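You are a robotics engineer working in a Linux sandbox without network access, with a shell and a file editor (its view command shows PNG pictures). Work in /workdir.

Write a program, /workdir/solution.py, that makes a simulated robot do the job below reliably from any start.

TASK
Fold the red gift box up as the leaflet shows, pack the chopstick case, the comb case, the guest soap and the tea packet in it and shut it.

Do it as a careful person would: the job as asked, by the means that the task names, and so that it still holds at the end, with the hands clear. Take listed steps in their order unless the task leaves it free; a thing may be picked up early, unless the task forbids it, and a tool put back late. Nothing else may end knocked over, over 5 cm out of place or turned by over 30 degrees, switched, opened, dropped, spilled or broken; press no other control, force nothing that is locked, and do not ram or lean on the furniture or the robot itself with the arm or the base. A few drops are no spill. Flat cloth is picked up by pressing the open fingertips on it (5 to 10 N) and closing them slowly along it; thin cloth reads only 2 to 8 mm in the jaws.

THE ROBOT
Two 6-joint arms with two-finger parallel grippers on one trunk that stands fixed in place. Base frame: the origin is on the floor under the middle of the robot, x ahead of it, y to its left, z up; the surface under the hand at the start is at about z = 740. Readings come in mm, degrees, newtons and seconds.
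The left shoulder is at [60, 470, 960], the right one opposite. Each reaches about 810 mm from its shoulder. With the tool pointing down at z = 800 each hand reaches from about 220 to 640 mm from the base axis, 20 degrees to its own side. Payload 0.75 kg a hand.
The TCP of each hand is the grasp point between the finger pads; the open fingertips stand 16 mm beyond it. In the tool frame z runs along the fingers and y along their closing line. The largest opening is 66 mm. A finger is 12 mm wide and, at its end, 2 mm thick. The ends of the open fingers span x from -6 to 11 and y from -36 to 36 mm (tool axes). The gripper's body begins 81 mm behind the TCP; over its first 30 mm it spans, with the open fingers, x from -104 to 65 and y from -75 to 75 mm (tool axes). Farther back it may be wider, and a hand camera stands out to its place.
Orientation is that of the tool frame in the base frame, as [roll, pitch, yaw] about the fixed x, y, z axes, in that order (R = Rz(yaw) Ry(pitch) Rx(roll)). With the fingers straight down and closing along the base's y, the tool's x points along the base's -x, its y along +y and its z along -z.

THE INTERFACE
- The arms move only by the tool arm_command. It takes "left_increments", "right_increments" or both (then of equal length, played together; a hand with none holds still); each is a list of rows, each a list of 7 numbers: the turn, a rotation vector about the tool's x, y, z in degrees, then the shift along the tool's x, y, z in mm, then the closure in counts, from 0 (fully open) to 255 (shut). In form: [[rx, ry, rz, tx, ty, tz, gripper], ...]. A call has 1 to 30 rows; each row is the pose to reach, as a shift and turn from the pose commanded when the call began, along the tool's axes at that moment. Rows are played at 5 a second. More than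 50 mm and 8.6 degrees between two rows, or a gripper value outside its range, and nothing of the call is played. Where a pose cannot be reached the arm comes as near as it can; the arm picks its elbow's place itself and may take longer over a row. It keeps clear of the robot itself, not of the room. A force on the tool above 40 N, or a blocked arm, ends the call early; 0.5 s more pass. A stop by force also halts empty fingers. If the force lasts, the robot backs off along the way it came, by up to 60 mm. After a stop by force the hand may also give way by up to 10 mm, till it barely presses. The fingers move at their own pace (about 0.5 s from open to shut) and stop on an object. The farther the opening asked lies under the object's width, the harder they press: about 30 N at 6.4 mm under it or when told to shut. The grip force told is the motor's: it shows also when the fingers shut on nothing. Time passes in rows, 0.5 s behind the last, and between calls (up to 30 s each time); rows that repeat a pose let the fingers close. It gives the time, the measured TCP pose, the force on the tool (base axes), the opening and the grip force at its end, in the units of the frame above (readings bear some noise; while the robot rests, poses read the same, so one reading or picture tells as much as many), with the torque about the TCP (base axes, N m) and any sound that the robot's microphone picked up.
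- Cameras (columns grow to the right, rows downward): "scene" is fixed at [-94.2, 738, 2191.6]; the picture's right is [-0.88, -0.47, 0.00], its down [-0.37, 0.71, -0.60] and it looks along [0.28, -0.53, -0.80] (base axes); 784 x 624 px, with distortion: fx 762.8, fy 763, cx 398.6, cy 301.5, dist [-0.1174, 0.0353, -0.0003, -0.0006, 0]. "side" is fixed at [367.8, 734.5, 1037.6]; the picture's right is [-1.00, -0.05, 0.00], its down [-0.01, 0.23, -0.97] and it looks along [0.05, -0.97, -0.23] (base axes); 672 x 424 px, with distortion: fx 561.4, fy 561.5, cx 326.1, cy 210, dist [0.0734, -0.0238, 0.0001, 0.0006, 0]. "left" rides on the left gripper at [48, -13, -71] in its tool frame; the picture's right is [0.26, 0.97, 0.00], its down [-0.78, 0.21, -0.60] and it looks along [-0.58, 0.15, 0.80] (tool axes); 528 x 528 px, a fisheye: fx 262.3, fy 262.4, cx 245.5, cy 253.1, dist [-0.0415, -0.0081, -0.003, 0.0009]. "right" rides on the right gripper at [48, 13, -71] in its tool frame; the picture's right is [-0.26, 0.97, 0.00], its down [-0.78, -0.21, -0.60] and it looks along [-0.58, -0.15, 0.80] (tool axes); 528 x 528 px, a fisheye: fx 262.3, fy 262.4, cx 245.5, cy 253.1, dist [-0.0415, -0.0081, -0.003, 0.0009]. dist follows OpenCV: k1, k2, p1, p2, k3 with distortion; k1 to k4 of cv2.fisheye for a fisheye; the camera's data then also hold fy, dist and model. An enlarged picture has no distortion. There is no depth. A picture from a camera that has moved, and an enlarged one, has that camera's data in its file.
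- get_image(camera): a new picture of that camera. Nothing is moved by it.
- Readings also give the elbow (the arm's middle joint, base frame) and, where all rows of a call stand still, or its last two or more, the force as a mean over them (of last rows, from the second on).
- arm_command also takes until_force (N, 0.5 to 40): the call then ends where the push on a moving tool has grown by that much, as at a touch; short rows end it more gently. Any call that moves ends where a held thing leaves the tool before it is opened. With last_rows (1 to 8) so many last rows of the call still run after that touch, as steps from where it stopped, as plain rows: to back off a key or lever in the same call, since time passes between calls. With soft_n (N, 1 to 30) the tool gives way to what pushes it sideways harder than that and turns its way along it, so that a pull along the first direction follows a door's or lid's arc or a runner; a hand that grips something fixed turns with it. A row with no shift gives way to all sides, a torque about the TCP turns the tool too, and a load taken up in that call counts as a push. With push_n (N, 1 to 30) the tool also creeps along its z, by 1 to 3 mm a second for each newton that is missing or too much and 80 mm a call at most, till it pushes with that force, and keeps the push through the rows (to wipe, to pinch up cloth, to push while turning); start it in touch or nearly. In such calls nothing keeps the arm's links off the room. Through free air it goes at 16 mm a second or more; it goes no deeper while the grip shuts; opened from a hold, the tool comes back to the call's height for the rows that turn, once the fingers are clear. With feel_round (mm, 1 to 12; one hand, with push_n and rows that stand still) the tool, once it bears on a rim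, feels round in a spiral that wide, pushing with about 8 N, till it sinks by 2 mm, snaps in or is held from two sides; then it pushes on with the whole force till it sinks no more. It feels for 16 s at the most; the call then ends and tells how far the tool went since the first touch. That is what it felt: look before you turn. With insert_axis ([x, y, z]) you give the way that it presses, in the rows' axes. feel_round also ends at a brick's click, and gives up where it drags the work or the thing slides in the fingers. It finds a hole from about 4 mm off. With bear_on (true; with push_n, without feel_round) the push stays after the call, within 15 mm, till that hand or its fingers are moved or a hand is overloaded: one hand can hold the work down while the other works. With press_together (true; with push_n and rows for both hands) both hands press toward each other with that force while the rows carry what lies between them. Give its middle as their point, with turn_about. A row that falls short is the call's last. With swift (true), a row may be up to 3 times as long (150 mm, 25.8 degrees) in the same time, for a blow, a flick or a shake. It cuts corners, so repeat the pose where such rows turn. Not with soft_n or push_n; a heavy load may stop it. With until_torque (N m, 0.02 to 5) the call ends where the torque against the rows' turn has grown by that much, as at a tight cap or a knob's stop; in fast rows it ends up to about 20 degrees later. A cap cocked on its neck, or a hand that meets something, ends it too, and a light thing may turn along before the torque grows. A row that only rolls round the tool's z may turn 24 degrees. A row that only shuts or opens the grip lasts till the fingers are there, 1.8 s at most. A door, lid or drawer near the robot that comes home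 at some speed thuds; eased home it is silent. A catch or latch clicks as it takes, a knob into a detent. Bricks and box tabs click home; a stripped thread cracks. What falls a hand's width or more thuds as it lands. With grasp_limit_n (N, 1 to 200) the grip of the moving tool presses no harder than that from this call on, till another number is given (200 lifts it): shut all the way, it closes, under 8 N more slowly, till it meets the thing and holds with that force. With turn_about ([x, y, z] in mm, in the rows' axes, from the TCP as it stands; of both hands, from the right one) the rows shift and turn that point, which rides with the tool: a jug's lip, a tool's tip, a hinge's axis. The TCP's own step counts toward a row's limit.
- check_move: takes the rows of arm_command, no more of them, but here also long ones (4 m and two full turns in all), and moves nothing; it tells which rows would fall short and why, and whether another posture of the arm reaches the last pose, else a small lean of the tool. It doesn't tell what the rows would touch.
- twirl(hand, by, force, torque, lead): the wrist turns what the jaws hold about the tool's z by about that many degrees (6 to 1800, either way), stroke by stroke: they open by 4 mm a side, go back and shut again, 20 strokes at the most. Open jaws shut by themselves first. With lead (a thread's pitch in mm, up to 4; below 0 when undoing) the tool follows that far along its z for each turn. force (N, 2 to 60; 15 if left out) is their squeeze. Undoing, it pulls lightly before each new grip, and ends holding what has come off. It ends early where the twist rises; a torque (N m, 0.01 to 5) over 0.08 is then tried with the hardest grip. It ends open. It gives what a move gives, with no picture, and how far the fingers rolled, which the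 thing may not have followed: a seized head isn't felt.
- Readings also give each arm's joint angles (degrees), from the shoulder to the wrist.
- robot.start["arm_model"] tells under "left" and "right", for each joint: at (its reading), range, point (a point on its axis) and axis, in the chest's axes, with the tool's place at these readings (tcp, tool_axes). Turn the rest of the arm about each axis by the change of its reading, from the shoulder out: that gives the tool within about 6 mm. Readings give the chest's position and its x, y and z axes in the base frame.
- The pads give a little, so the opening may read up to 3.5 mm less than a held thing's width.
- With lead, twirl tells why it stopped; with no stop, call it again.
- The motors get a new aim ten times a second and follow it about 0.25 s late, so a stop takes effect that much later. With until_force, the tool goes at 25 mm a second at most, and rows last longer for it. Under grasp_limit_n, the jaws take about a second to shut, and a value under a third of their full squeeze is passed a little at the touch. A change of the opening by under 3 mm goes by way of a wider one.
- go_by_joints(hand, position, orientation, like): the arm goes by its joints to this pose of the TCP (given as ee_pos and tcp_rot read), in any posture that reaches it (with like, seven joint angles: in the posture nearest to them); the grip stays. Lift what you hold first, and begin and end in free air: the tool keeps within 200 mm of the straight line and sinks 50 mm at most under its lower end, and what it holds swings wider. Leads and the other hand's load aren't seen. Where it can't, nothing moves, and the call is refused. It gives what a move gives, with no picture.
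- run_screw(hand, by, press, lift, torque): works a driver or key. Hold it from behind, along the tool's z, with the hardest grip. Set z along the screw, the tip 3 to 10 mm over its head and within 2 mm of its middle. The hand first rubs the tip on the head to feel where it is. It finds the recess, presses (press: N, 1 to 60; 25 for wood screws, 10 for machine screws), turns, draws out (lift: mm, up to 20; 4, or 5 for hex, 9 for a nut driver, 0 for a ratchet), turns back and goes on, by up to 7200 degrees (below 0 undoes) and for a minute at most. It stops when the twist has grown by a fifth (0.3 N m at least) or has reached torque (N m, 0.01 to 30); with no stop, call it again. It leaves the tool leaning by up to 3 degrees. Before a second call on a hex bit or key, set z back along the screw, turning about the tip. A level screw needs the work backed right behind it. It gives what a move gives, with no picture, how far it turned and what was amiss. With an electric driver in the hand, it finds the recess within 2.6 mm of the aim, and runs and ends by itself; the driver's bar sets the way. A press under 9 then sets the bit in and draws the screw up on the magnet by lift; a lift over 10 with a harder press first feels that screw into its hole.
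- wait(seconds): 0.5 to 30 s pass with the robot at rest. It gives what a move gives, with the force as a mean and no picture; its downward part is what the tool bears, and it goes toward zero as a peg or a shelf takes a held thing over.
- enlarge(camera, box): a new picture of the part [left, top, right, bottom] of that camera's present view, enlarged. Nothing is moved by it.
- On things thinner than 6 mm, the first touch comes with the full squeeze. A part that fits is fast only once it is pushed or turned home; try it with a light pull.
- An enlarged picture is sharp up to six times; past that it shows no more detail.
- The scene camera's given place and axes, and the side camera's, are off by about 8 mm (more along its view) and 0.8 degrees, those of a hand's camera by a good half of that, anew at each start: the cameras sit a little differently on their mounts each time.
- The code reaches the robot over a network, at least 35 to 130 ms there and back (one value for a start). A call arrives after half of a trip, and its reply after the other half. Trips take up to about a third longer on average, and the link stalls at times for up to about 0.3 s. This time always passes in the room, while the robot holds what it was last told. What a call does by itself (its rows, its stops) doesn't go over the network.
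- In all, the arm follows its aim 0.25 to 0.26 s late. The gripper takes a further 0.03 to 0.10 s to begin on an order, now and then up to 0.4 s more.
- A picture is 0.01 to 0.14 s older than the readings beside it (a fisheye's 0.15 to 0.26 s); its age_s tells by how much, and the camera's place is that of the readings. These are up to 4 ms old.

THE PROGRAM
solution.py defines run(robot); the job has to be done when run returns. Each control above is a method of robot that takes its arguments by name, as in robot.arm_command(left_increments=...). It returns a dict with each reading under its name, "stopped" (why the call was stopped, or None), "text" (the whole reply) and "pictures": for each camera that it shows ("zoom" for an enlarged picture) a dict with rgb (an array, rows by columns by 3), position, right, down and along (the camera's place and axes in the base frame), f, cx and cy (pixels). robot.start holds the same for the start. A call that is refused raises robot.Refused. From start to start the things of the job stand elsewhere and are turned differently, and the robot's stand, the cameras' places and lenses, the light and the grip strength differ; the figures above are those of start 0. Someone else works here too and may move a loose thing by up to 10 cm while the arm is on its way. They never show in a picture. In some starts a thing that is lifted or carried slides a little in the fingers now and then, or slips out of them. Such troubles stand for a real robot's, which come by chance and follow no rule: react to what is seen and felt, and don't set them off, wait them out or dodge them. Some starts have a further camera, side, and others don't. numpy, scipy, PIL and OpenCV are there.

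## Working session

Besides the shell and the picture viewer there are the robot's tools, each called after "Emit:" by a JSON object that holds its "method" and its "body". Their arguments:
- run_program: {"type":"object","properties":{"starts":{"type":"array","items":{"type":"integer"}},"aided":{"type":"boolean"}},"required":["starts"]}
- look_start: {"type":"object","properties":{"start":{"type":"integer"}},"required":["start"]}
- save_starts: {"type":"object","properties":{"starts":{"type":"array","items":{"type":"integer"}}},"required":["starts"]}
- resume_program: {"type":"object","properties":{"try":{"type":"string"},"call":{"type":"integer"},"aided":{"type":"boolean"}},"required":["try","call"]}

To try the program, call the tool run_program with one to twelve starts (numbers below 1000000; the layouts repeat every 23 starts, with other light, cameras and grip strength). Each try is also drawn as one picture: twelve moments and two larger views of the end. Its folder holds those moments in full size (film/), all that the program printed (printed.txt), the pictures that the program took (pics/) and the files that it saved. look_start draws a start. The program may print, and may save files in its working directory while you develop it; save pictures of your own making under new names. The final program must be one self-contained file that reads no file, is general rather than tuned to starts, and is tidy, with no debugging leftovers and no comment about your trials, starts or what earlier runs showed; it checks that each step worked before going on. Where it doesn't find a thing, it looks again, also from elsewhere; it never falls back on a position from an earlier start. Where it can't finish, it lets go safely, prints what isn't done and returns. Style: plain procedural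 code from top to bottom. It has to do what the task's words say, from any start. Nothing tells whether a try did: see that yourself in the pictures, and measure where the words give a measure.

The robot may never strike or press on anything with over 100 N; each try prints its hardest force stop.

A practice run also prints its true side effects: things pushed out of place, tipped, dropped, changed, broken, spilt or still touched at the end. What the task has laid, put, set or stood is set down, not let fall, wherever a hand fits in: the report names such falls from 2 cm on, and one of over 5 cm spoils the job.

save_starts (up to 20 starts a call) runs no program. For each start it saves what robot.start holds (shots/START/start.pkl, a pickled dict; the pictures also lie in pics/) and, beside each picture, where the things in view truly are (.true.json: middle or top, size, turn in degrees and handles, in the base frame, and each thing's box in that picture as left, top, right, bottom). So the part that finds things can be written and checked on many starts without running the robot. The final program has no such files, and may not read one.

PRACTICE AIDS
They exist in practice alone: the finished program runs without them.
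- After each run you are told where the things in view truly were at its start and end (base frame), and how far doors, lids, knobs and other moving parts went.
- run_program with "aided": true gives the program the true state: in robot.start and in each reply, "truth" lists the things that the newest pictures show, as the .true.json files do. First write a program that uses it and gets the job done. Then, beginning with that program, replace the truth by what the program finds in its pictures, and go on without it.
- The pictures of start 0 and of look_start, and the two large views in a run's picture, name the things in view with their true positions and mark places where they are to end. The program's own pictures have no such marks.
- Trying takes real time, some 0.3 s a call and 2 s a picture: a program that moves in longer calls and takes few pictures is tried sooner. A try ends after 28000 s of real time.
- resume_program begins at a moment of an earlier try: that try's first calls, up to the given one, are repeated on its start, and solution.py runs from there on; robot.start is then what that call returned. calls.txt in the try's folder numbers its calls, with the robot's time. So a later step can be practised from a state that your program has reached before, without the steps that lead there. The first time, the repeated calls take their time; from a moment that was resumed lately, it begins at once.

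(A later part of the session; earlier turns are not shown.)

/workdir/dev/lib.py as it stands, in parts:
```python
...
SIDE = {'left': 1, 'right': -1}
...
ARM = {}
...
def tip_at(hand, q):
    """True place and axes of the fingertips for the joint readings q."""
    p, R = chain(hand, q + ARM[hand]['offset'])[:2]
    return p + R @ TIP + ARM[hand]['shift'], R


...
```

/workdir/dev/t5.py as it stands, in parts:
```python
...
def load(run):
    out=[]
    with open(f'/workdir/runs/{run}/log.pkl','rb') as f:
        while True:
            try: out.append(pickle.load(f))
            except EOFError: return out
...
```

```bash
cd /workdir; cat src/c_model.py src/d_cam.py src/e_calib.py
```

```text
# ---------------------------------------------------------------- the box's shape
# Box axes: u from the front wall toward the lid, v to the left, w up; mm on the flat blank.

CARD = 1.5


def mirrored(half):
    return half + [(u, -v) for u, v in half[::-1]]


def make_panels():
    """name: (parent, a point on the crease, the crease's axis, outline)"""
    ear = [(58, 98.5), (58, 145.8), (62.3, 150), (95.1, 150), (109.1, 125), (111.1, 98.5)]
    wing = [(114.9, 92.7), (116.4, 100.7), (119.7, 108), (126.2, 116.5), (134.7, 124.5), (146.7, 132),
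            (161.2, 141.1), (200.3, 141.1), (217.8, 92.7)]
    panels = {
        'base': (None, (0, 0), X, mirrored([(-56, 100.5), (56, 100.5)])),
        'front': ('base', (-56, 0), Y,
                  mirrored([(-102, 0.01), (-103.5, 5.5), (-107, 9.5), (-112.6, 11), (-112.6, 98.5), (-56, 98.5)])),
        'back': ('base', (56, 0), -Y, mirrored([(56, 98.5), (113, 98.5)])),
        'lid': ('back', (113, 0), -Y, mirrored([(113, 92.7), (222, 92.7)])),
        'tuck': ('lid', (222, 0), -Y,
                 mirrored([(222, 88.1), (251.5, 88.1), (260, 86.4), (267, 81.7), (271.8, 74.5), (273.5, 66.1)]))}
    for side, s in SIDE.items():
        for name, parent, crease, outline in (
                ('front ear', 'front', 98.5, [(-u, v) for u, v in ear]),
                ('back ear', 'back', 98.5, ear),
                ('wing', 'lid', 92.7, wing),
                ('outer', 'base', 100.5, [(-56.5, 100.5), (-56.5, 157.7), (56.5, 157.7), (56.5, 100.5)]),
                ('top', side + ' outer', 157.7, [(-53.6, 157.7), (-53.4, 162.5), (53.4, 162.5), (53.6, 157.7)]),
                ('inner', side + ' top', 162.5, [(-53.4, 162.5), (-50.6, 217.8), (50.6, 217.8), (53.4, 162.5)])):
            panels[side + ' ' + name] = (parent, (0, crease * s), X * s, [(u, v * s) for u, v in outline])
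    return panels


def sample_rim(outline, step=4.0):
    """Points along an outline with their outward directions, and the ring of points between them."""
    a = np.array(outline, float)
    b = np.roll(a, -1, 0)
    sense = np.sign((a[:, 0] * b[:, 1] - a[:, 1] * b[:, 0]).sum())
    points, normals, ring = [], [], []
    for p, q in zip(a, b):
        n, d = max(1, round(np.linalg.norm(q - p) / step)), unit(q - p)
        for k in range(n):
            points.append([*(p + (q - p) * (k + 0.5) / n), 0])
            ring.append([*(p + (q - p) * k / n), 0])
            normals.append([sense * d[1], -sense * d[0], 0])
    return np.array(points), np.array(normals), np.array(ring)


def flat_outline():
    """The points of the panels' rims that border the table while the blank lies flat."""
    points, normals = [], []
    for name, (p, d, _) in RIMS.items():
        free = np.ones(len(p), bool)
        for panel in PANELS.values():
            outline = np.array(panel[3], np.float32)
            free &= np.array([cv2.pointPolygonTest(outline, (u, v), True) < -1 for u, v, _ in p + 3.3 * d])
        if name.endswith('inner'):
            free &= ~((np.abs(np.abs(p[:, 0]) - 30) < 13) & (np.abs(p[:, 1]) > 216))
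        points.append(p[free])
        normals.append(d[free])
    return np.vstack(points), np.vstack(normals)


PANELS = make_panels()
RIMS = {name: sample_rim(panel[3]) for name, panel in PANELS.items()}
FLAT_POINTS, FLAT_NORMALS = flat_outline()
BOX = {'x': 0.0, 'y': 0.0, 'yaw': 0.0}


def frames(box):
    """For each panel the turn and shift that carry its flat coordinates into the room."""
    result = {'base': (rot(Z, box['yaw']), vec(box['x'], box['y'], TABLE + CARD / 2))}
    for name, (parent, point, axis, _) in PANELS.items():
        if parent:
            (R, t), Q, p = result[parent], rot(axis, box.get(name, 0)), vec(*point, 0)
            result[name] = (R @ Q, t + R @ (p - Q @ p))
    return result


def at(u, v, w):
    """The room's point at box coordinates u, v and height w over the table."""
    return vec(BOX['x'], BOX['y'], TABLE) + rot(Z, BOX['yaw']) @ vec(u, v, w)


def in_box(p):
    return rot(Z, -BOX['yaw']) @ (p - vec(BOX['x'], BOX['y'], TABLE))


def lean(azimuth, tilt, spin):
    """tool(), with the directions counted from the box's u."""
    return tool(azimuth + BOX['yaw'], tilt, spin + BOX['yaw'])


# ---------------------------------------------------------------- cameras

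def camera_pose(picture):
    u, _, vt = np.linalg.svd(np.stack([picture['right'], picture['down'], picture['along']], 1))
    return u @ vt, np.array(picture['position'], float)


def project(picture, points, pose=None):
    R, t = pose or picture['pose']
    c = (np.asarray(points, float) - t) @ R
    x, y, z = c[..., 0], c[..., 1], c[..., 2]
    k = picture.get('dist')
    if picture.get('model') == 'fisheye':
        r = np.hypot(x, y) + 1e-9
        angle = np.arctan2(r, z)
        a2 = np.minimum(angle, 1.5) ** 2
        s = angle * (1 + a2 * (k[0] + a2 * (k[1] + a2 * (k[2] + a2 * k[3])))) / r
        a, b = x * s, y * s
    else:
        a, b = x / np.maximum(z, 1e-3), y / np.maximum(z, 1e-3)
        if picture.get('model') == 'radial':
            r2 = np.minimum(a * a + b * b, 1.5)
            s = 1 + r2 * (k[0] + r2 * (k[1] + r2 * k[4]))
            a, b = (a * s + 2 * k[2] * a * b + k[3] * (r2 + 2 * a * a),
                    b * s + k[2] * (r2 + 2 * b * b) + 2 * k[3] * a * b)
    return np.stack([picture['f'] * a + picture['cx'], picture.get('fy', picture['f']) * b + picture['cy']], -1)


def hand_camera(hand, q):
    """True pose of a hand's camera at the joint readings q."""
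    s, mount = SIDE[hand], ARM[hand]['mount']
    p, R = tip_at(hand, q)
    axes = np.array([[0.2559 * s, -0.7757, -0.5769], [0.9667, 0.2054 * s, 0.1525 * s], [0, -0.5968, 0.8024]])
    return R @ turn(mount[3:]) @ axes, p + R @ (vec(48, -13 * s, -70.5) + mount[:3] - TIP)


def take(camera):
    picture = STATE['robot'].get_image(camera=camera)['pictures'][camera]
    picture['camera'] = camera
    if camera in SIDE:
        picture['joints'] = read_joints(camera)
        picture['pose'] = hand_camera(camera, picture['joints'])
    else:
        picture['pose'] = STATE.get(camera) or camera_pose(picture)
    return picture


def card_maps(picture):
    """How red each pixel is, and its green value, in which card and table differ most."""
    if 'red' not in picture:
        f = cv2.GaussianBlur(picture['rgb'].astype(np.float32), (0, 0), 0.6) + 2
        picture['red'], picture['green'] = (f[..., 0] - np.maximum(f[..., 1], f[..., 2])) / f[..., 0], f[..., 1]
    return picture['red'], picture['green']


def find_edges(picture, pixels, normals, reach):
    """Offset along each normal to the nearest step from card to something bright, and whether there is one."""
    red, green = card_maps(picture)
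    s = np.arange(-reach - 3, reach + 3.01, 0.5)
    c = pixels[:, None, :] + s[None, :, None] * normals[:, None, :]
    r, g = (map_coordinates(m, [c[..., 1], c[..., 0]], order=1) for m in (red, green))
    middle, g0, g1 = (g[:, :-12] + g[:, 12:]) / 2, g[:, 6:-6], g[:, 7:-5]
    step = (r[:, :-12] > 0.42) & (r[:, 12:] < 0.25) & (g[:, 12:] > 1.6 * g[:, :-12]) & (g0 <= middle) & (g1 > middle)
    offsets = s[6:-6] + 0.5 * (middle - g0) / np.maximum(g1 - g0, 1e-3)
    best = np.arange(len(pixels)), np.argmin(np.where(step, np.abs(offsets), 1e9), 1)
    return offsets[best], step[best]


def edge_normals(picture, points, along, outward, pose):
    pixels = project(picture, points, pose)
    t = project(picture, points + along, pose) - pixels
    n = np.stack([t[:, 1], -t[:, 0]], 1) / (np.linalg.norm(t, axis=1)[:, None] + 1e-9)
    return pixels, n * np.sign(((project(picture, points + outward, pose) - pixels) * n).sum(1))[:, None]


def fit_camera(picture, reaches=(40, 30, 20, 14, 10, 6, 4, 3, 3)):
    """The camera's true pose from the flat blank's outline, with its weight matrix; None if too little shows."""
    (R0, t0), (B, b) = picture['pose'], frames(BOX)['base']
    points, outward = FLAT_POINTS @ B.T + b, FLAT_NORMALS @ B.T
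    points = points + np.where(((t0 - points) * outward).sum(1) > 0, -CARD / 2, CARD / 2)[:, None] * Z
    x, prior = np.zeros(6), vec(10, 10, 10, 4, 4, 4) ** -2

    def pose(x):
        return turn(x[3:]) @ R0, t0 + x[:3]

    for reach in reaches:
        pixels, normals = edge_normals(picture, points, np.cross(Z, outward), outward, pose(x))
        d, ok = find_edges(picture, pixels, normals, reach)
        if ok.sum() < 30:
            return None
        J = np.stack([((project(picture, points[ok], pose(x + 0.01 * e)) - pixels[ok]) * normals[ok]).sum(1) * 100
                      for e in np.eye(6)], 1)
        d, dx = d[ok], np.zeros(6)
        for _ in range(5):
            w = 1 / (1 + ((d - J @ dx) / (0.15 * reach)) ** 2) / (0.15 * reach + 0.3) ** 2
            weight = J.T @ (J * w[:, None]) + np.diag(prior)
            dx = np.linalg.solve(weight, J.T @ (w * d) - prior * x)
        x = x + dx
    close = np.abs(d - J @ dx) < 1
    return (pose(x), weight) if close.sum() > 60 and close.mean() > 0.8 else None


def fit_arm(hand, views, touches=()):
    """Joint offsets, shift and camera mount that explain the camera poses seen at the given joint readings."""
    arm = ARM[hand]
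    spread = vec(0.7, 0.7, 0.7, 4, 4, 4, 7, 7, 1.5, 4, 4, 4, 0.5, 0.5, 0.5)
    roots = [np.linalg.cholesky(np.linalg.inv(np.linalg.inv(w) + np.diag(vec(.3, .3, .3, .07, .07, .07) ** 2))).T
             for _, _, w in views]

    def errors(x):
        arm.update(offset=x[:6], shift=x[6:9], mount=x[9:])
        result = []
        for (q, (R, t), _), root in zip(views, roots):
            Rm, tm = hand_camera(hand, q)
            result.extend(root @ np.r_[tm - t, turn_vector(Rm @ R.T)])
        for q in touches:
            p, R = tip_at(hand, q)
            result.append((p[2] - drop(R) - TABLE - CARD) / 0.1)
        return np.r_[result, x / spread]

    fit = least_squares(errors, np.r_[arm['offset'], arm['shift'], arm['mount']], loss='soft_l1', f_scale=2)
    return np.sqrt(np.mean(errors(fit.x)[:6 * len(views)] ** 2))


# ---------------------------------------------------------------- getting ready

def park_pose(hand):
    return vec(250, 400 * SIDE[hand], 985), tool(0, 0, 0)


def park(hand):
    p, R = aim(hand)
    move(hand, [(vec(p[0], p[1], max(p[2], 930)), R), park_pose(hand)], 220)


def calibrate(hand):
    """Look at the flat blank from many postures and learn where the hand truly is."""
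    s, views = SIDE[hand], []
    for x, y, z, azimuth, tilt, spin in (
            (330, 30, 900, 130, 25, -30), (400, 0, 860, 170, 35, -10), (330, -10, 830, 110, 35, 20),
            (300, 40, 850, 80, 25, 50), (370, 60, 880, 110, 5, 0), (390, 20, 830, 120, 25, -60),
            (310, 0, 870, 140, 35, -100), (290, -20, 840, 100, 30, -60)):
        p = vec(x + 0.5 * (BOX['x'] - 350), s * y + 0.6 * BOX['y'], z)
        R = tool(s * azimuth, tilt, s * spin)
        while joints_for(hand, p, R) is None or joints_for(hand, p, R)[2] < 25:
            p = p + 10 * unit(vec(60, 470 * s, z) - p)
        move(hand, [(p, R)], 200)
        rest()
        note_rest(hand)
        picture = take(hand)
        found = fit_camera(picture)
        if found:
            views.append((picture['joints'], *found))
            error = fit_arm(hand, views)
    if len(views) < 5 or error > 3:
        raise Failed('the %s hand could not take its bearings from the blank' % hand)
    R = tool(s * 110, 35 if hand == 'left' else 15, 0)
    move(hand, [(at(0, 70 * s, 30), R)], 150, SHUT)
    move(hand, [(at(0, 70 * s, -4), R)], 30)
    error = fit_arm(hand, views, [read_joints(hand)])
    move(hand, [(at(0, 70 * s, 60), R)])
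    return len(views), error
```

```bash
cd /workdir; cat src/g_hold.py dev/m.py dev/devtools.py build.py
```

```text
# ---------------------------------------------------------------- holding, sliding and lifting the card

def way(u, v, w=0):
    """The room's direction for a direction in box axes."""
    return rot(Z, BOX['yaw']) @ vec(u, v, w)


def press(spots, force):
    """Set shut fingertips on the card, {hand: (u, v, axes)}, and press with that force."""
    move_both({hand: [(at(u, v, 25), R)] for hand, (u, v, R) in spots.items()}, 150, dict.fromkeys(spots, SHUT))
    move_both({hand: [(at(u, v, CARD + drop(R) - 0.5), R)] for hand, (u, v, R) in spots.items()}, 40)
    play({hand: [ARM[hand]['aim']] * 3 for hand in spots}, None, dict.fromkeys(spots, -force * Z))


def let_go(*hands, height=40):
    play({hand: [ARM[hand]['aim']] * 2 for hand in hands}, None, dict.fromkeys(hands, np.zeros(3)))
    move_both({hand: [(tip(hand)[0] + height * Z, None)] for hand in hands})


def slide_box(x, y, yaw):
    """Draw the card over the table under both hands' fingertips."""
    press({'left': (0, 75, tool(110, 38, 0)), 'right': (0, -75, tool(-110, 20, 0))}, 5)
    spots = {hand: in_box(tip(hand)[0]) for hand in SIDE}
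    heights = {hand: aim(hand)[0][2] for hand in SIDE}
    start, goal = vec(BOX['x'], BOX['y'], BOX['yaw']), vec(x, y, yaw)
    paths = {hand: [np.r_[pose[:2] + (rot(Z, pose[2]) @ spots[hand])[:2], heights[hand]]
                    for pose in np.linspace(start, goal, 5)[1:]] for hand in SIDE}
    move_together({hand: [(p, None) for p in paths[hand]] for hand in SIDE}, 60)
    left, right = tip('left')[0], tip('right')[0]
    line, was = left - right, spots['left'] - spots['right']
    yaw = np.degrees(np.arctan2(was[0], was[1]) - np.arctan2(line[0], line[1]))
    centre = (left + right - rot(Z, yaw) @ (spots['left'] + spots['right'])) / 2
    BOX.update(x=centre[0], y=centre[1], yaw=yaw)
    let_go('left', 'right')


def catch_edge(hand, u, v, inward, spin):
    """Bring an open finger's inner face against the card's edge at u, v with its tip below the card.

    A first stroke leaves the flap a little raised; the second one then meets the edge higher up the finger.
    Returns a function from (depth inward, height) to the hand's pose.
    """
    R = lean(inward + 180, 4, spin)
    ahead = rot(Z, inward) @ way(1, 0)
    along = np.cross(Z, ahead)
    along *= np.sign(along @ (at(u, v, 0) - vec(60, 470 * SIDE[hand], TABLE)))
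    half = 33 * R[:, 1] * np.sign(R[:, 1] @ ahead)
    origin = at(u, v, 0)

    def pose(depth, height, aside=0):
        return origin + depth * ahead + height * Z + aside * along + half, R

    def finger():
        return tip(hand)[0] - half - origin

    move(hand, [pose(-4, 25, 12)], 150, OPEN)
    move(hand, [pose(-4, -3, 12)], 30)
    print('  land', finger() @ ahead, finger()[2])
    origin = origin + finger()[2] * Z
    move(hand, [pose(3, -1.2)], 15)
    print('  slid', finger() @ ahead, finger()[2])
    origin = origin + min(finger() @ ahead, 2) * ahead
    move(hand, [pose(3, 4)], 6)
    print('  lift', finger() @ ahead, finger()[2]); truth()
    move(hand, [pose(-4, 4), pose(-3, 3, 12)], 15)
    truth()
    move(hand, [pose(-2.5, -1.5, 12), pose(3, -1.2)], 15)
    print('  slid', finger() @ ahead, finger()[2]); truth()
    return pose
def start_up(robot):
    dev_begin(robot); sync_box()
    for h in SIDE: jump(h,*park_pose(h))
    for h in SIDE:
        print(h,calibrate(h)); park(h); a=ARM[h]; print(a['offset'],a['shift'],a['mount'],a['band']*10,a['sag']*10)
    checkpoint('cal')
def chain_end(g,l,t):
    a=np.radians(np.cumsum([g,l,t])); L=vec(57,109,51.5)
    return 217.5-L@np.cos(a), L@np.sin(a)
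def run(robot):
    if RESUME: restore(robot,RESUME)
    else: start_up(robot)
    sync_box(); mark('slide')
    slide_box(295,-115,-5); print(BOX); truth('slid'); sync_box(); mark('tuck')
    move('right',[(at(150,-80,60),None)])
    press({'left':(25,30,tool(100,35,0))},12); truth('pressed'); sync_box()
    checkpoint('A')
    pose=catch_edge('right',273.5,-40,180,-90)
    for t in (0.03,0.08,0.15,0.3,0.5,0.75,1):
        d,h=chain_end(34*t,27*t,14*t)
        move('right',[pose(d+3,h)],20); truth(t)
    snap('up')
    move('right',[pose(d+3,h+15)],20); snap('free')
    checkpoint('B')


# ---- dev only
import pickle, json, os
np.set_printoptions(precision=1, suppress=True, linewidth=200)
class Counting:
    def __init__(s, robot): s.r=robot; s.n=0; s.start=robot.start; s.Refused=robot.Refused; s.truth={}; s.log=[]; s.eat(robot.start)
    def eat(s, r):
        for t in r.get('truth') or []:
            s.truth[t['name'].replace('red gift box ','').replace(' wall','').replace('lid wing','wing').replace(' flap','')]=dict(t,n=s.n)
    def __getattr__(s, k):
        f=getattr(s.r,k)
        def g(**kw):
            s.n+=1; r=f(**kw); s.eat(r)
            if 'left_force' in r:
                old=STATE['reply']; STATE['reply']=r
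                with open('log.pkl','ab') as fh: pickle.dump((s.n,k,{h:dict(sent=ARM[h]['sent'],aim=ARM[h]['aim'],heading=ARM[h]['heading'],q=read_joints(h),F=r[h+'_force'],T=r[h+'_ft_torque'],gap=r[h+'_finger_gap']) for h in SIDE}),fh)
                STATE['reply']=old
            if r.get('stopped'): print('STOPPED', s.n, r['stopped'])
            for l in r['text'].split('\n'):
                if 'sound' in l or 'heard' in l or 'click' in l or 'short' in l: print('  TEXT', s.n, l)
            return r
        return g
def truth(label='', names=None):
    R=STATE['robot']; T=R.truth; b=T.get('red gift box')
    s=' '.join('%s=%.0f%s'%(n.replace('left ','L').replace('right ','R').replace(' ',''),t['now'],'' if t['n']>=R.n-1 else '?') for n,t in sorted(T.items()) if 'now' in t and (abs(t['now'])>1.5))
    print('[%d %.0fs] %s |'%(R.n,STATE['reply']['clock'],label), b and (b['centre'],b['yaw']+90,b['tilt']), s)
def where(h):
    r=STATE['reply']; print('     ',h,'tip',in_box(tip(h)[0]),'aim',in_box(aim(h)[0]),'F',rot(Z,-BOX['yaw'])@r[h+'_force'],'gap',r[h+'_finger_gap'])
def checkpoint(name):
    R=STATE['robot']
    pickle.dump(dict(ARM=ARM,BOX=BOX,STATE={k:v for k,v in STATE.items() if k!='robot'},n=R.n,truth=R.truth),open('cp_%s.pkl'%name,'wb')); print('CHECKPOINT',name,R.n)
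def restore(robot,path):
    d=pickle.load(open(path,'rb')); R=Counting(robot); begin(R); R.n=d['n']; R.truth=d['truth']
    [ARM[h].update(d['ARM'][h]) for h in SIDE]; BOX.update(d['BOX']); STATE.update(d['STATE']); STATE['robot']=R
    STATE['fish']=dict(model='fisheye',f=262.3,fy=262.4,cx=255,cy=258,dist=[-0.0415,-0.0081,-0.003,0.0009])
def snap(label,cam='scene',half=260,centre=None):
    R=STATE['robot']; p=STATE['fixed'][cam]; c=at(30,0,40) if centre is None else centre
    q=project(p,c); w=half*p['f']/np.linalg.norm(c-p['pose'][1]); H,W=p['shape']; hh=w*H/W
    im=R.enlarge(camera=cam,box=[int(max(0,q[0]-w)),int(max(0,q[1]-hh)),int(min(W,q[0]+w)),int(min(H,q[1]+hh))])['pictures']['zoom']['rgb']
    im=np.ascontiguousarray((255*(im/255.)**0.7).astype(np.uint8)[:,:,::-1]); cv2.putText(im,'%d %s'%(R.n,label),(8,30),0,1.0,(0,255,255),2)
    cv2.imwrite('snap_%04d.jpg'%R.n,im); truth(label)
def dev_begin(robot):
    begin(Counting(robot)); STATE['fish']={k:v for k,v in robot.start['pictures']['right'].items() if k!='rgb'}
    STATE['fixed']={c:dict({k:v for k,v in p.items() if k!='rgb'},pose=camera_pose(p),shape=p['rgb'].shape[:2]) for c,p in robot.start['pictures'].items() if c not in SIDE}
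def snaph(label,hand,point,half=44):
    R=STATE['robot']; p=dict(STATE['fish']); q=project(p,point,hand_camera(hand,read_joints(hand))); q=np.clip(q,half,527-half)
    im=R.enlarge(camera=hand,box=[int(q[0]-half),int(q[1]-half),int(q[0]+half),int(q[1]+half)])['pictures']['zoom']['rgb']
    im=np.ascontiguousarray((255*(im/255.)**0.6).astype(np.uint8)[:,:,::-1]); cv2.putText(im,'%d %s'%(R.n,label),(8,30),0,1.0,(0,255,255),2)
    cv2.imwrite('snap_%04d.jpg'%R.n,im)
def ang(name): return STATE['robot'].truth.get(name,{}).get('now')
def push(h,f): play({h:[ARM[h]['aim']]*3},None,{h:rot(Z,BOX['yaw'])@vec(*f)})
def sync_box():
    b=STATE['robot'].truth['red gift box']; BOX.update(x=b['centre'][0],y=b['centre'][1],yaw=b['yaw']+90)
def mark(name): STATE['mark']=name
import sys,glob
parts=[open(f).read() for f in sorted(glob.glob('/workdir/src/*.py'))]
if len(sys.argv)>1:
    parts.append(open('/workdir/dev/devtools.py').read())
    parts.append('RESUME=%r\n'%(sys.argv[2] if len(sys.argv)>2 else None))
    parts.append(open(sys.argv[1]).read())
open('/workdir/solution.py','w').write(''.join(parts))
open('/workdir/dev/lib.py','w').write(''.join(open(f).read() for f in sorted(glob.glob('/workdir/src/*.py'))))
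compile(''.join(parts),'solution.py','exec')
```

Emit:
{"method": "run_program", "body": {"starts": [9], "aided": true}}

```text
start 9: the program crashed; ended at 103 s after 68 calls; force stops 0; side effects: gift box is still touched; picture: runs/023_start9/film.png
truly, at the start (base frame, mm): red gift box middle [362.0, -110.0, 741.0], turned -92.0 degrees; chopstick case middle [322.0, 215.0, 748.0], turned -45.0 degrees; red gift box inside top [366.0, -110.0, 742.0], turned -92.0 degrees; comb case middle [309.0, -510.0, 748.0], turned -144.0 degrees; guest soap middle [538.0, 106.0, 749.0], turned 88.0 degrees; tea packet middle [552.0, -375.0, 749.0], turned 98.0 degrees; red gift box right inner wall middle [357.0, -300.0, 741.0], turned to 0.0 degrees (shut 90.0, open 0.0); red gift box right wall top middle [358.0, -270.0, 741.0], turned to 0.0 degrees (shut 90.0, open 0.0); red gift box left front ear middle [283.0, 15.0, 741.0], turned to -0.0 degrees (shut 90.0, open 0.0); red gift box right outer wall middle [359.0, -239.0, 741.0], turned to 0.0 degrees (shut 90.0, open 0.0); red gift box left outer wall middle [366.0, 20.0, 741.0], turned to 0.0 degrees (shut 90.0, open 0.0); red gift box left wall top middle [367.0, 51.0, 741.0], turned to 0.0 degrees (shut 90.0, open 0.0); red gift box right back ear middle [442.0, -235.0, 741.0], turned to 0.0 degrees (shut 90.0, open 0.0); red gift box left inner wall middle [367.0, 81.0, 741.0], turned to 0.0 degrees (shut 90.0, open 0.0); red gift box right front ear middle [276.0, -230.0, 741.0], turned to -0.0 degrees (shut 90.0, open 0.0); red gift box front wall middle [278.0, -107.0, 741.0], turned to 0.0 degrees (shut 90.0, open 0.0)
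truly, at the end (base frame, mm): red gift box middle [318.0, -115.0, 741.0], turned -91.0 degrees; chopstick case middle [322.0, 215.0, 748.0], turned -45.0 degrees; red gift box inside top [322.0, -115.0, 742.0], turned -91.0 degrees; comb case middle [309.0, -510.0, 748.0], turned -144.0 degrees; guest soap middle [538.0, 106.0, 749.0], turned 88.0 degrees; tea packet middle [552.0, -375.0, 749.0], turned 98.0 degrees; red gift box back wall middle [402.0, -116.0, 741.0], turned to 0.0 degrees (shut 90.0, open 0.0); red gift box right lid wing middle [486.0, -231.0, 741.0], turned to 0.1 degrees (shut 90.0, open 0.0); red gift box left outer wall middle [320.0, 15.0, 741.0], turned to 0.0 degrees (shut 90.0, open 0.0); red gift box left back ear middle [402.0, 7.0, 741.0], turned to 0.1 degrees (shut 90.0, open 0.0); red gift box right back ear middle [399.0, -239.0, 741.0], turned to 0.3 degrees (shut 90.0, open 0.0); red gift box lid middle [486.0, -117.0, 741.0], turned to 0.0 degrees (shut 90.0, open 0.0); red gift box front wall middle [234.0, -114.0, 741.0], turned to 0.1 degrees (shut 90.0, open 0.0); red gift box left wall top middle [320.0, 45.0, 741.0], turned to 0.0 degrees (shut 90.0, open 0.0); red gift box left front ear middle [237.0, 9.0, 741.0], turned to 0.0 degrees (shut 90.0, open 0.0); red gift box tuck flap middle [566.0, -118.0, 741.0], turned to -0.0 degrees (shut 90.0, open 0.0)
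truly, parts that move: red gift box right inner wall turns from 90 (shut) to 0 (open) degrees: 0 at the start, 0 to 0 on the way, -0 at the end; red gift box right wall top turns from 90 (shut) to 0 (open) degrees: 0 at the start, 0 to 0 on the way, -0 at the end; red gift box left front ear turns from 90 (shut) to 0 (open) degrees: -0 at the start, -0 to -0 on the way, 0 at the end; red gift box right outer wall turns from 90 (shut) to 0 (open) degrees: 0 at the start, 0 to 0.1 on the way, 0 at the end; red gift box left outer wall turns from 90 (shut) to 0 (open) degrees: 0 at the start, 0 to 0 on the way, 0 at the end; red gift box left wall top turns from 90 (shut) to 0 (open) degrees: 0 at the start, 0 to 0 on the way, 0 at the end; red gift box right back ear turns from 90 (shut) to 0 (open) degrees: 0 at the start, 0 to 0.3 on the way, 0.3 at the end; red gift box left inner wall turns from 90 (shut) to 0 (open) degrees: 0 at the start, 0 to 0 on the way, 0 at the end
left (8, np.float64(0.5722000288792963))
[-0.  -0.2  0.5 -0.5  1.   0.3] [ 7.   1.3 -0.9] [ 3.  -4.3 -5.6 -0.3 -0.4  0.1] [1.5 7.5 3.4 2.7 1.9 3. ] [0.  1.3 1.7 3.  0.7 0. ]
right (8, np.float64(0.6012977637866982))
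[-1.8 -0.4  0.4  4.7 -2.8 -1.3] [-13.1   0.3  -0.2] [ 3.1  0.3  2.3  0.   0.  -0. ] [ 0.6  6.2  2.4  2.7 -1.4  3. ] [0.  1.5 1.1 3.  2.8 0. ]
CHECKPOINT cal 58
{'x': np.float64(298.4989236397718), 'y': np.float64(-114.23452863886202), 'yaw': np.float64(-7.5071650653649336)}
[64 97s] slid | ([318.0, -115.0, 741.0], -1.0, 0) 
[68 103s] pressed | ([318.0, -115.0, 741.0], -1.0, 0) 
CHECKPOINT A 68
Traceback (most recent call last):
  File "solution.py", line 659, in run
    pose=catch_edge('right',273.5,-40,180,-90)
  File "solution.py", line 572, in catch_edge
    move(hand, [pose(-4, 25, 12)], 150, OPEN)
    ~~~~^^^^^^^^^^^^^^^^^^^^^^^^^^^^^^^^^^^^^
  File "solution.py", line 225, in move
    play({hand: plan(hand, poses, speed)}, None if grip is None else {hand: grip},
                ~~~~^^^^^^^^^^^^^^^^^^^^
  File "solution.py", line 176, in plan
    raise Failed('the %s hand cannot reach %s' % (hand, np.round(p1)))
<run_path>.Failed: the right hand cannot reach [ 562. -147.  767.]
```

```bash
cd /workdir; cat dry.py dev/geo.py sheet.py; ls runs
```

```text
"""Dry run of solution.py against a kinematics-only stand-in: crashes, reach, clearances. usage: dry.py start [panels]"""
import sys,os,pickle,runpy,json,glob,numpy as np
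from scipy.spatial.transform import Rotation as Rot
sys.path.insert(0,'/workdir/dev'); import geo,cv2
os.makedirs('/tmp/dry',exist_ok=True); os.chdir('/tmp/dry')
G=runpy.run_path('/workdir/solution.py'); G=G['run'].__globals__
start=int(sys.argv[1]) if len(sys.argv)>1 else 11
class Fake:
    class Refused(Exception): pass
    def __init__(s):
        s.start=pickle.load(open(f'/workdir/shots/{start}/start.pkl','rb')); s.t=0; s.last=dict(s.start)
        s.start['truth']=json.load(open(f'/workdir/shots/{start}/pics/000_scene.true.json'))['things']
    def reply(s,dt):
        s.t+=dt; r=dict(s.last,clock=s.t,text='',stopped=None,truth=[])
        for h,a in G['ARM'].items():
            q=a['aim']; p,R=G['chain'](h,q)[:2]; k=-G['SIDE'][h]
            r[h+'_ee_pos']=p.tolist(); r[h+'_tcp_rot']=Rot.from_matrix(R).as_euler('xyz',degrees=True).tolist()
            j=q*[k,1,1,k,1,k]; r[h+'_joint angles']=[j[0],j[1],0,*j[2:]]; r[h+'_finger_gap']=66*(1-a['grip']/255)
        return r
    def arm_command(s,**k):
        for h in ('left','right'):
            rows=k.get(h+'_increments')
            if rows:
                n=len(rows); assert n<=30; a=np.vstack([np.zeros(7),rows])
                assert np.linalg.norm(np.diff(a[:,3:6],axis=0),axis=1).max()<50
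        return s.reply(n*0.2+0.6)
    def wait(s,seconds): return s.reply(seconds)
    def go_by_joints(s,hand,position,orientation):
        G['ARM'][hand]['aim']=G['solve_joints'](hand,np.array(position),Rot.from_euler('xyz',orientation,degrees=True).as_matrix(),np.array([0,0,90,0,60,0]))
        return s.reply(2.4)
    def get_image(s,camera): s.t+=2; return dict(text='',pictures={camera:dict(s.start['pictures'][camera])})
    def enlarge(s,camera,box): s.t+=2; return dict(text='',pictures={'zoom':dict(s.start['pictures'][camera])})
f=Fake(); WORST={}; JR={}; SH=[]
play=G['play']
def hands_now(qs): return {h:(*G['tip_at'](h,qs[h]),66*(1-G['ARM'][h]['grip']/255)) for h in qs}
def checked(rows,grips=None,*a,**k):
    ARM=G['ARM']; m=G['STATE'].get('mark','')
    for h,g in (grips or {}).items(): ARM[h]['grip']=g
    last={h:ARM[h]['aim'] for h in ARM}
    for i in range(max(len(r) for r in rows.values())):
        qs={h:(rows[h][min(i,len(rows[h])-1)] if h in rows else ARM[h]['aim']) for h in ARM}
        for key,d in geo.clear(G['BOX'],hands_now(qs),20).items():
            if key[0][1:] in ('fp','fm') and (key[1]=='table' or key[1] in G['PANELS']) and 'f' not in sys.argv[2:]: continue
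            if key[1] in G['PANELS'] and d>5: continue
            w=WORST.setdefault(m,{}); w[key]=min(w.get(key,99),d)
        for h in rows:
            JR.setdefault(m,{}).setdefault(h,[]).append(np.r_[qs[h],np.abs(qs[h]-last[h]).max()])
        last=qs
    return play(rows,grips,*a,**k)
G['play']=checked
def snap(label,*a,**k):
    im=geo.draw(G['BOX'],hands_now({h:G['ARM'][h]['aim'] for h in G['ARM']}),views=((180,90),(-90,0),(180,0)),scale=0.7,size=(270,260)); cv2.putText(im,str(label),(5,18),0,.6,(0,0,0),1); SH.append(im)
for n in ('where','truth','snaph','checkpoint','print'): G[n]=lambda *a,**k:None
G['snap']=snap
sb=G['sync_box']; G['sync_box']=lambda *a: sb() if G['BOX']['x']==0 else None
G['calibrate']=lambda h:(8,0)
G['DRY']=True
try: G['run'](f); print('dry ok, time',round(f.t))
finally:
    for m in JR:
        print(m,' '.join('%s/%s:%.0f'%(a,b.replace(' ',''),d) for (a,b),d in WORST.get(m,{}).items()))
        for h,q in JR[m].items():
            q=np.array(q); print('    ',h[0],'elbow>%d'%q[:,2].min(),'roll %d..%d pitch %d..%d spin %d..%d step %d'%(q[:,3].min(),q[:,3].max(),q[:,4].min(),q[:,4].max(),q[:,5].min(),q[:,5].max(),q[:,6].max()))
    if SH:
        if len(SH)%2: SH.append(SH[0]*0)
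        cv2.imwrite('/workdir/pics/g.png',np.vstack([np.hstack(SH[i:i+2]) for i in range(0,len(SH),2)]))
"""Clearances between grippers, panels and fixed things (MuJoCo used only as a distance engine)."""
import sys,numpy as np,mujoco,cv2
sys.path.insert(0,'/workdir/dev')
import lib
from scipy.spatial.transform import Rotation as Rot
from scipy.spatial import ConvexHull
def boxv(x0,x1,y0,y1,d0,d1): return [(x,y,-d) for x in (x0,x1) for y in (y0,y1) for d in (d0,d1)]
def finger(s):
    sec=[(0,5,1.5),(46,21.5,22),(66,28,27),(88,22,27)]
    return [(a*w,s*y,-d) for d,w,t in sec for a in (-1,1) for y in (0,t)]
def pieces(h):
    s=lib.SIDE[h]
    return {'fp':finger(1),'fm':finger(-1),'rail':boxv(-23,17,-76,76,88,118),'wrist':boxv(-33,27,-36,36,118,235),
      'fish':boxv(15,62,-13*s-13,-13*s+13,85,112),'dummy':boxv(-113,-65,-23,23,115,158),'strut':boxv(-70,-20,-12,12,125,160)}
def hull(pts): return np.array(pts,float)
G={}
for h in lib.SIDE:
    for n,v in pieces(h).items(): G[h[0].upper()+n]=hull(v)
    G[h[0].upper()+'fore']=hull([(x,y,z) for x in (0,300) for y in (-24,24) for z in (-24,24)])
for n,p in lib.PANELS.items(): G[n]=hull([(u,v,w) for u,v in p[3] for w in (-.75,.75)])
FIX={'table':(215,900,-800,800,700,740),'plate':(-200,183,-604,604,790,832),'post1':(314,336,284,306,740,820),'post2':(404,426,284,306,740,820),'board':(525,560,220,400,740,885)}
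for n,(a,b,c,d,e,f) in FIX.items(): G[n]=hull([(x,y,z) for x in (a,b) for y in (c,d) for z in (e,f)])
G['leaflet']=hull([(x,y,z) for y in (-290,200) for x,z in ((655,740),(670,740),(770,1060),(785,1060))])
names=list(G)
xml='<mujoco><asset>'+''.join('<mesh name="m%d" vertex="%s"/>'%(i,' '.join('%g'%x for x in G[n].ravel()/1000)) for i,n in enumerate(names))+'</asset><worldbody>'+''.join('<body mocap="true"><geom type="mesh" mesh="m%d"/></body>'%i for i in range(len(names)))+'</worldbody></mujoco>'
M=mujoco.MjModel.from_xml_string(xml); D=mujoco.MjData(M); POSE={n:(np.eye(3),np.zeros(3)) for n in names}
def put(n,R,t):
    i=names.index(n); POSE[n]=(R,t); D.mocap_pos[i]=t/1000; D.mocap_quat[i]=np.roll(Rot.from_matrix(R).as_quat(),1)
def pose(box,hands):
    for n,(R,t) in lib.frames(box).items(): put(n,R,t)
    for h,(p,R,gap) in hands.items():
        k=h[0].upper()
        for n in pieces(h): put(k+n,R,p+R@np.array([0,{'fp':gap/2,'fm':-gap/2}.get(n,0),0]))
        q=lib.solve_joints(h,p-R@lib.TIP,R,lib.vec(0,0,90,0,60,0))
        if q is None: put(k+'fore',np.eye(3),lib.vec(0,0,3000)); continue
        pts=lib.chain(h,q)[2]; a=lib.unit(pts[4]-pts[2]); b=lib.unit(np.cross(lib.Z,a)); put(k+'fore',np.stack([a,b,np.cross(a,b)],1),pts[2])
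    mujoco.mj_kinematics(M,D)
def clear(box,hands,limit=25,panels=True):
    pose(box,hands); out={}
    own={h:[n for n in names if n[0]==h[0].upper()] for h in hands}
    pairs=[(a,b) for h in hands for a in own[h] for b in list(FIX)+['leaflet']+(list(lib.PANELS) if panels else [])]
    if len(hands)==2: pairs+=[(a,b) for a in own['left'] for b in own['right']]
    for a,b in pairs:
        i,j=names.index(a),names.index(b)
        if np.linalg.norm(D.geom_xpos[i]-D.geom_xpos[j])>M.geom_rbound[i]+M.geom_rbound[j]+limit/1000: continue
        d=mujoco.mj_geomDistance(M,D,i,j,limit/1000,None)*1000
        if d<limit-1e-6: out[a,b]=d
    return out
def draw(box,hands,views=((0,90),(90,0),(180,0)),scale=1.1,size=(500,420),centre=None):
    pose(box,hands); ims=[]; c=np.array([box['x']+20,box['y'],830]) if centre is None else centre
    for az,el in views:
        a,e=np.radians([az,el]); f=-np.array([np.cos(a)*np.cos(e),np.sin(a)*np.cos(e),np.sin(e)]); r=np.array([-np.sin(a),np.cos(a),0]); u=np.cross(r,f)
        im=np.full((size[1],size[0],3),245,np.uint8); items=[]
        for n in names:
            if n[0] in 'LR' and {'L':'left','R':'right'}[n[0]] not in hands: continue
            R,t=POSE[n]; P=G[n]@R.T+t-c; items.append((-1e9*(n=='table')-(P@f).mean(),n,np.stack([P@r,-P@u],1)*scale+np.array(size)/2))
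        for _,n,P in sorted(items,key=lambda x:x[0]):
            H=cv2.convexHull(np.int32(P*8)); col=(60,60,220) if n in lib.PANELS else (200,120,40) if n[0]=='L' else (60,160,60) if n[0]=='R' else (170,170,170)
            o=im.copy(); cv2.fillConvexPoly(o,H,col,cv2.LINE_AA,3); im=cv2.addWeighted(o,.35,im,.65,0); cv2.polylines(im,[H],True,tuple(x//2 for x in col),1,cv2.LINE_AA,3)
        ims.append(im)
    return np.hstack(ims)
import sys,glob,cv2,numpy as np
run=sys.argv[1]; cols=int(sys.argv[2]) if len(sys.argv)>2 else 4; a=int(sys.argv[3]) if len(sys.argv)>3 else 0; b=int(sys.argv[4]) if len(sys.argv)>4 else 999
d=sorted(glob.glob('/workdir/runs/*'+run+'*'))[-1]
fs=sorted(glob.glob(d+'/snap_*.jpg'))[a:b]; w=min(784,1600//cols); h=int(w*0.78)
ims=[cv2.resize(cv2.imread(f),(w,h),interpolation=cv2.INTER_AREA) for f in fs]
while len(ims)%cols: ims.append(np.zeros((h,w,3),np.uint8))
cv2.imwrite('/workdir/pics/v.png',np.vstack([np.hstack(ims[i:i+cols]) for i in range(0,len(ims),cols)])); print(d,len(fs))
003_start0
004_start0
005_start0
006_start6
007_start15
008_start5
008_start9
009_start9
010_start11
011_start11
012_start11
013_start11
014_start11
015_start11
016_start11
017_start11
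018_start11
019_start11
020_start11
021_start11
022_start11
023_start9
```

View /workdir/runs/023_start9/film.png

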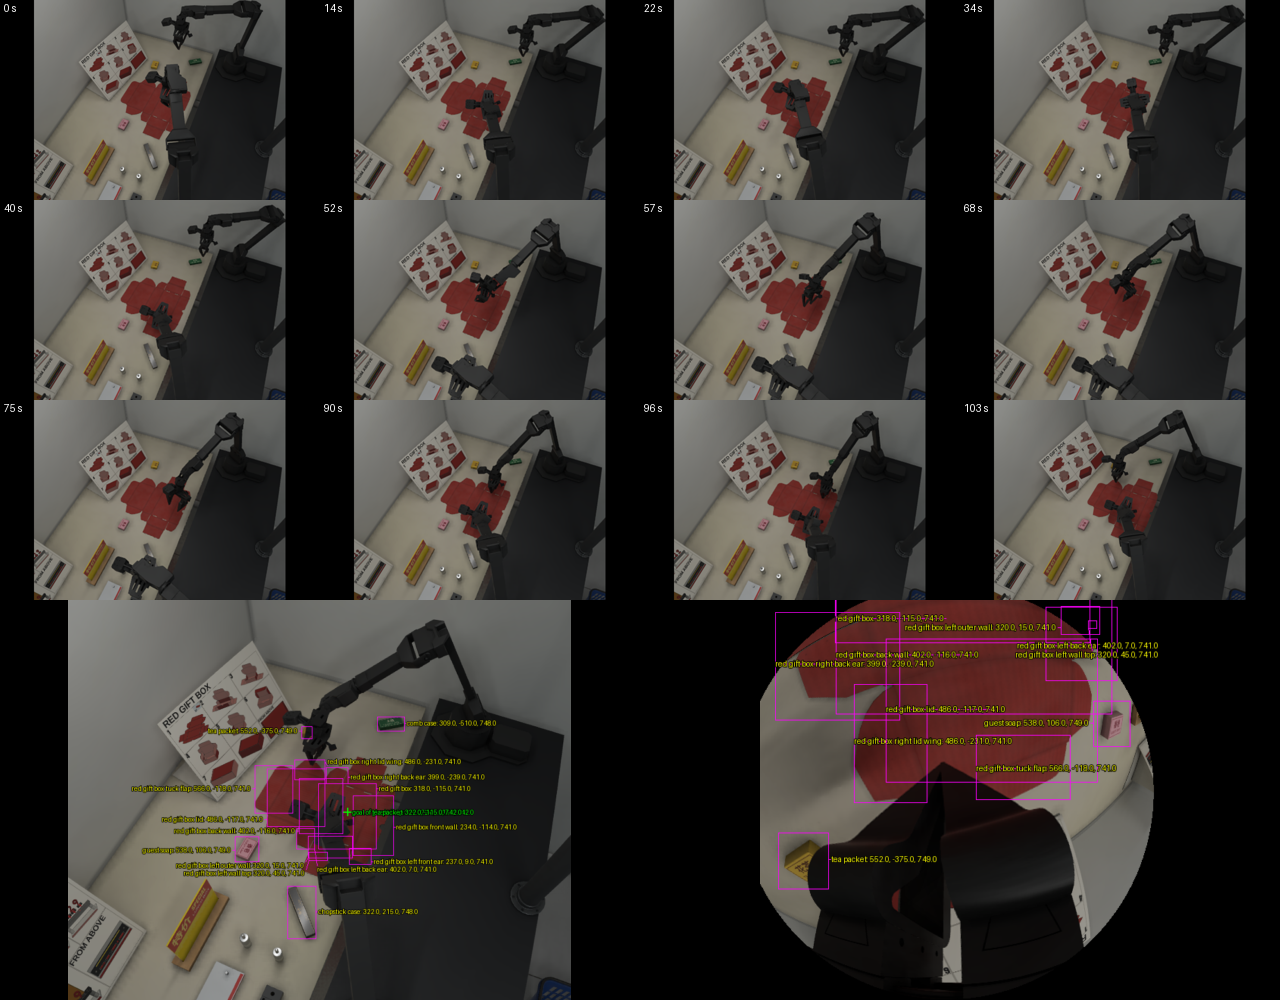

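```bash
cd /workdir; cat dev/t5.py dev/t6.py; tail -15 runs/023_start9/calls.txt | cut -c1-200
```

```text
import sys,pickle,numpy as np
sys.path.insert(0,'/workdir/dev'); from lib import *
np.set_printoptions(precision=3,suppress=True,linewidth=200)
def load(run):
    out=[]
    with open(f'/workdir/runs/{run}/log.pkl','rb') as f:
        while True:
            try: out.append(pickle.load(f))
            except EOFError: return out
if __name__=='__main__':
  L=load(sys.argv[1])
  for h in SIDE:
    A=[];T=[];G=[];H=[]
    for n,k,d in L:
        d=d[h]; p,R,pts,ax=chain(h,d['q'])
        tau=-(np.cross(ax,p-pts)@np.array(d['F'])/1000+ax@np.array(d['T']))
        A.append(d['sent']-d['q']); T.append(tau); G.append(gravity_torque(h,d['q'])); H.append(d['heading'])
    A,T,G,H=map(np.array,(A,T,G,H))
    for j in range(6):
        M=np.stack([T[:,j],G[:,j]],1); c=np.linalg.lstsq(M,A[:,j],rcond=None)[0]
        print(h,j,'deg/Nm',c,'rms',np.std(M@c-A[:,j]).round(3),'lag range',A[:,j].min().round(2),A[:,j].max().round(2),'tau',T[:,j].min().round(2),T[:,j].max().round(2))
from t5 import *
np.set_printoptions(precision=2,suppress=True,linewidth=200)
L=load(sys.argv[1]); h=sys.argv[2]
for n,k,d in L[int(sys.argv[3]):int(sys.argv[4])]:
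    d=d[h]; p,R,pts,ax=chain(h,d['q'])
    tau=-(np.cross(ax,p-pts)@np.array(d['F'])/1000+ax@np.array(d['T']))
    print(n,'lag',d['sent']-d['q'],'tau',tau,'err',d['aim']-d['q'],'h',d['heading'].round(0))
print(d['q'],gravity_torque(h,d['q']))
54 76.1 s get_image
55 79.2 s arm_command
56 81.0 s arm_command
57 82.6 s arm_command
58 85.8 s arm_command
59 89.8 s arm_command
60 91.3 s arm_command
61 92.5 s arm_command
62 94.7 s arm_command
63 95.9 s arm_command
64 96.9 s arm_command
65 99.1 s arm_command
66 100.3 s arm_command
67 101.5 s arm_command
68 102.7 s arm_command
```

```bash
cd /workdir; cat > dev/t7.py <<'E'
from t5 import *
import lib,glob
np.set_printoptions(precision=1,suppress=True,linewidth=200)
run=sorted(glob.glob('/workdir/runs/*'+sys.argv[1]+'*'))[-1].split('/')[-1]
L=load(run); cp=sorted(glob.glob(f'/workdir/runs/{run}/cp_*.pkl')+sys.argv[5:])[0]
d=pickle.load(open(cp,'rb')); lib.ARM.update(d['ARM'])
for n,k,e in L:
    if int(sys.argv[3])<=n<=int(sys.argv[4]):
        for h in SIDE:
            if h[0] in sys.argv[2]:
                x=e[h]; print(n,h[0],'tip',tip_at(h,x['q'])[0],'aim',tip_at(h,x['aim'])[0],'sent',tip_at(h,x['sent'])[0],'F',np.array(x['F']),'gap',x['gap'])
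E
cd dev; python3 t7.py 023 lr 55 68
```

```text
55 l tip [249.7 400.  986. ] aim [250. 400. 985.] sent [250.8 401.4 990. ] F [ 1.7 -0.4  0. ] gap 0.2
55 r tip [ 361.  -180.6  772.4] aim [ 359.4 -180.2  770.7] sent [ 364.6 -177.5  775.6] F [-5.9 -4.8  1.5] gap 0.2
56 l tip [249.6 400.1 986. ] aim [250. 400. 985.] sent [250.8 401.4 990. ] F [ 2.2 -1.3 -1.4] gap 0.2
56 r tip [ 359.  -180.4  742.3] aim [ 359.5 -180.2  736.7] sent [ 363.  -177.4  741.1] F [-6.7 -7.1 13.1] gap 0.2
57 l tip [249.6 400.1 986.1] aim [250. 400. 985.] sent [250.8 401.4 990. ] F [ 0.9 -1.2  0.2] gap 0.2
57 r tip [ 359.7 -180.6  799.4] aim [ 359.6 -180.   800. ] sent [ 367.  -175.3  814.4] F [-1.  -0.7 -6. ] gap 0.2
58 l tip [249.6 400.1 986.1] aim [250. 400. 985.] sent [250.8 401.4 990. ] F [ 0.7 -0.8 -0.5] gap 0.2
58 r tip [ 252.8 -397.4  986.3] aim [ 250. -400.  985.] sent [ 251.3 -401.   989.4] F [4.9 2.7 1.5] gap 0.2
59 l tip [366.2 -37.  766.9] aim [366.3 -37.  765. ] sent [369.5 -43.8 774.2] F [-5.4  5.9  4.1] gap 0.2
59 r tip [ 361.1 -188.   763.6] aim [ 363.7 -187.   765. ] sent [ 367.  -183.4  769.7] F [-4.5 -3.3  3.9] gap 0.2
60 l tip [366.  -38.2 743.6] aim [366.3 -37.  742.9] sent [369.6 -43.8 751.9] F [-4.9  5.6  7. ] gap 0.2
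60 r tip [ 362.  -187.4  742.8] aim [ 363.7 -187.   742.1] sent [ 367.2 -183.3  746.6] F [-5.  -2.5  4.5] gap 0.2
61 l tip [367.1 -38.8 743.7] aim [366.3 -37.  742.9] sent [367.4 -41.1 745.5] F [-1.7  3.   6.7] gap 0.2
61 r tip [ 362.6 -186.8  742.6] aim [ 363.7 -187.   742.1] sent [ 365.1 -184.8  743.6] F [-3.6 -3.3  7.1] gap 0.2
62 l tip [309.2 -39.7 744.1] aim [302.2 -42.2 742.9] sent [303.3 -46.8 755.8] F [ 5.8 -4.3 -4.4] gap 0.2
62 r tip [ 287.3 -190.3  742.3] aim [ 287.4 -189.5  742.1] sent [ 288.8 -186.9  749. ] F [ 5.2  5.7 -4.4] gap 0.2
63 l tip [302.1 -43.3 745.4] aim [302.2 -42.2 742.9] sent [304.9 -49.5 761.6] F [ 1.9 -5.1 -5.1] gap 0.2
63 r tip [ 286.9 -189.5  743.2] aim [ 287.4 -189.5  742.1] sent [ 290.4 -185.4  751.3] F [ 2.7  3.5 -5.5] gap 0.2
64 l tip [299.9 -42.5 780.4] aim [302.1 -43.3 785.4] sent [303.2 -49.3 803.7] F [ 1.6 -2.1 -6.4] gap 0.2
64 r tip [ 288.5 -189.2  785. ] aim [ 286.9 -189.5  783.2] sent [ 293.1 -183.7  794.4] F [ 2.5  2.7 -6. ] gap 0.2
65 l tip [300.  -42.4 781.3] aim [302.1 -43.3 785.4] sent [303.2 -49.3 803.7] F [ 1.7 -2.9 -5.6] gap 0.2
65 r tip [ 467.5 -201.5  802.1] aim [ 466.6 -197.6  800. ] sent [ 472.4 -196.1  807.4] F [-7.  -3.8  1. ] gap 0.2
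66 l tip [345.3 -86.8 765.9] aim [343.5 -85.4 765. ] sent [348.3 -90.2 775. ] F [-5.3 10.1  2.9] gap 0.2
66 r tip [ 467.7 -201.4  802.2] aim [ 466.6 -197.6  800. ] sent [ 472.4 -196.1  807.4] F [-8.1 -3.3  1.5] gap 0.2
67 l tip [345.4 -88.8 745.5] aim [343.5 -85.4 742.3] sent [349.2 -91.6 753.1] F [-3.8  4.2  3.9] gap 0.2
67 r tip [ 468.  -201.3  802.3] aim [ 466.6 -197.6  800. ] sent [ 472.4 -196.1  807.4] F [-7.2 -3.1  1.6] gap 0.2
68 l tip [345.2 -88.  742.8] aim [343.5 -85.4 742.3] sent [344.1 -83.9 736. ] F [-3.1  1.9  9.6] gap 0.2
68 r tip [ 468.1 -201.   802.2] aim [ 466.6 -197.6  800. ] sent [ 472.4 -196.1  807.4] F [-6.3 -2.8  2. ] gap 0.2
```

```bash
cd /workdir; sed -i 's/tool(-110, 20, 0))}, 5)/tool(-110, 20, 0))}, 11)/' src/g_hold.py; python3 build.py dev/m.py /workdir/runs/023_start9/cp_cal.pkl
```

```text
(no output)
```

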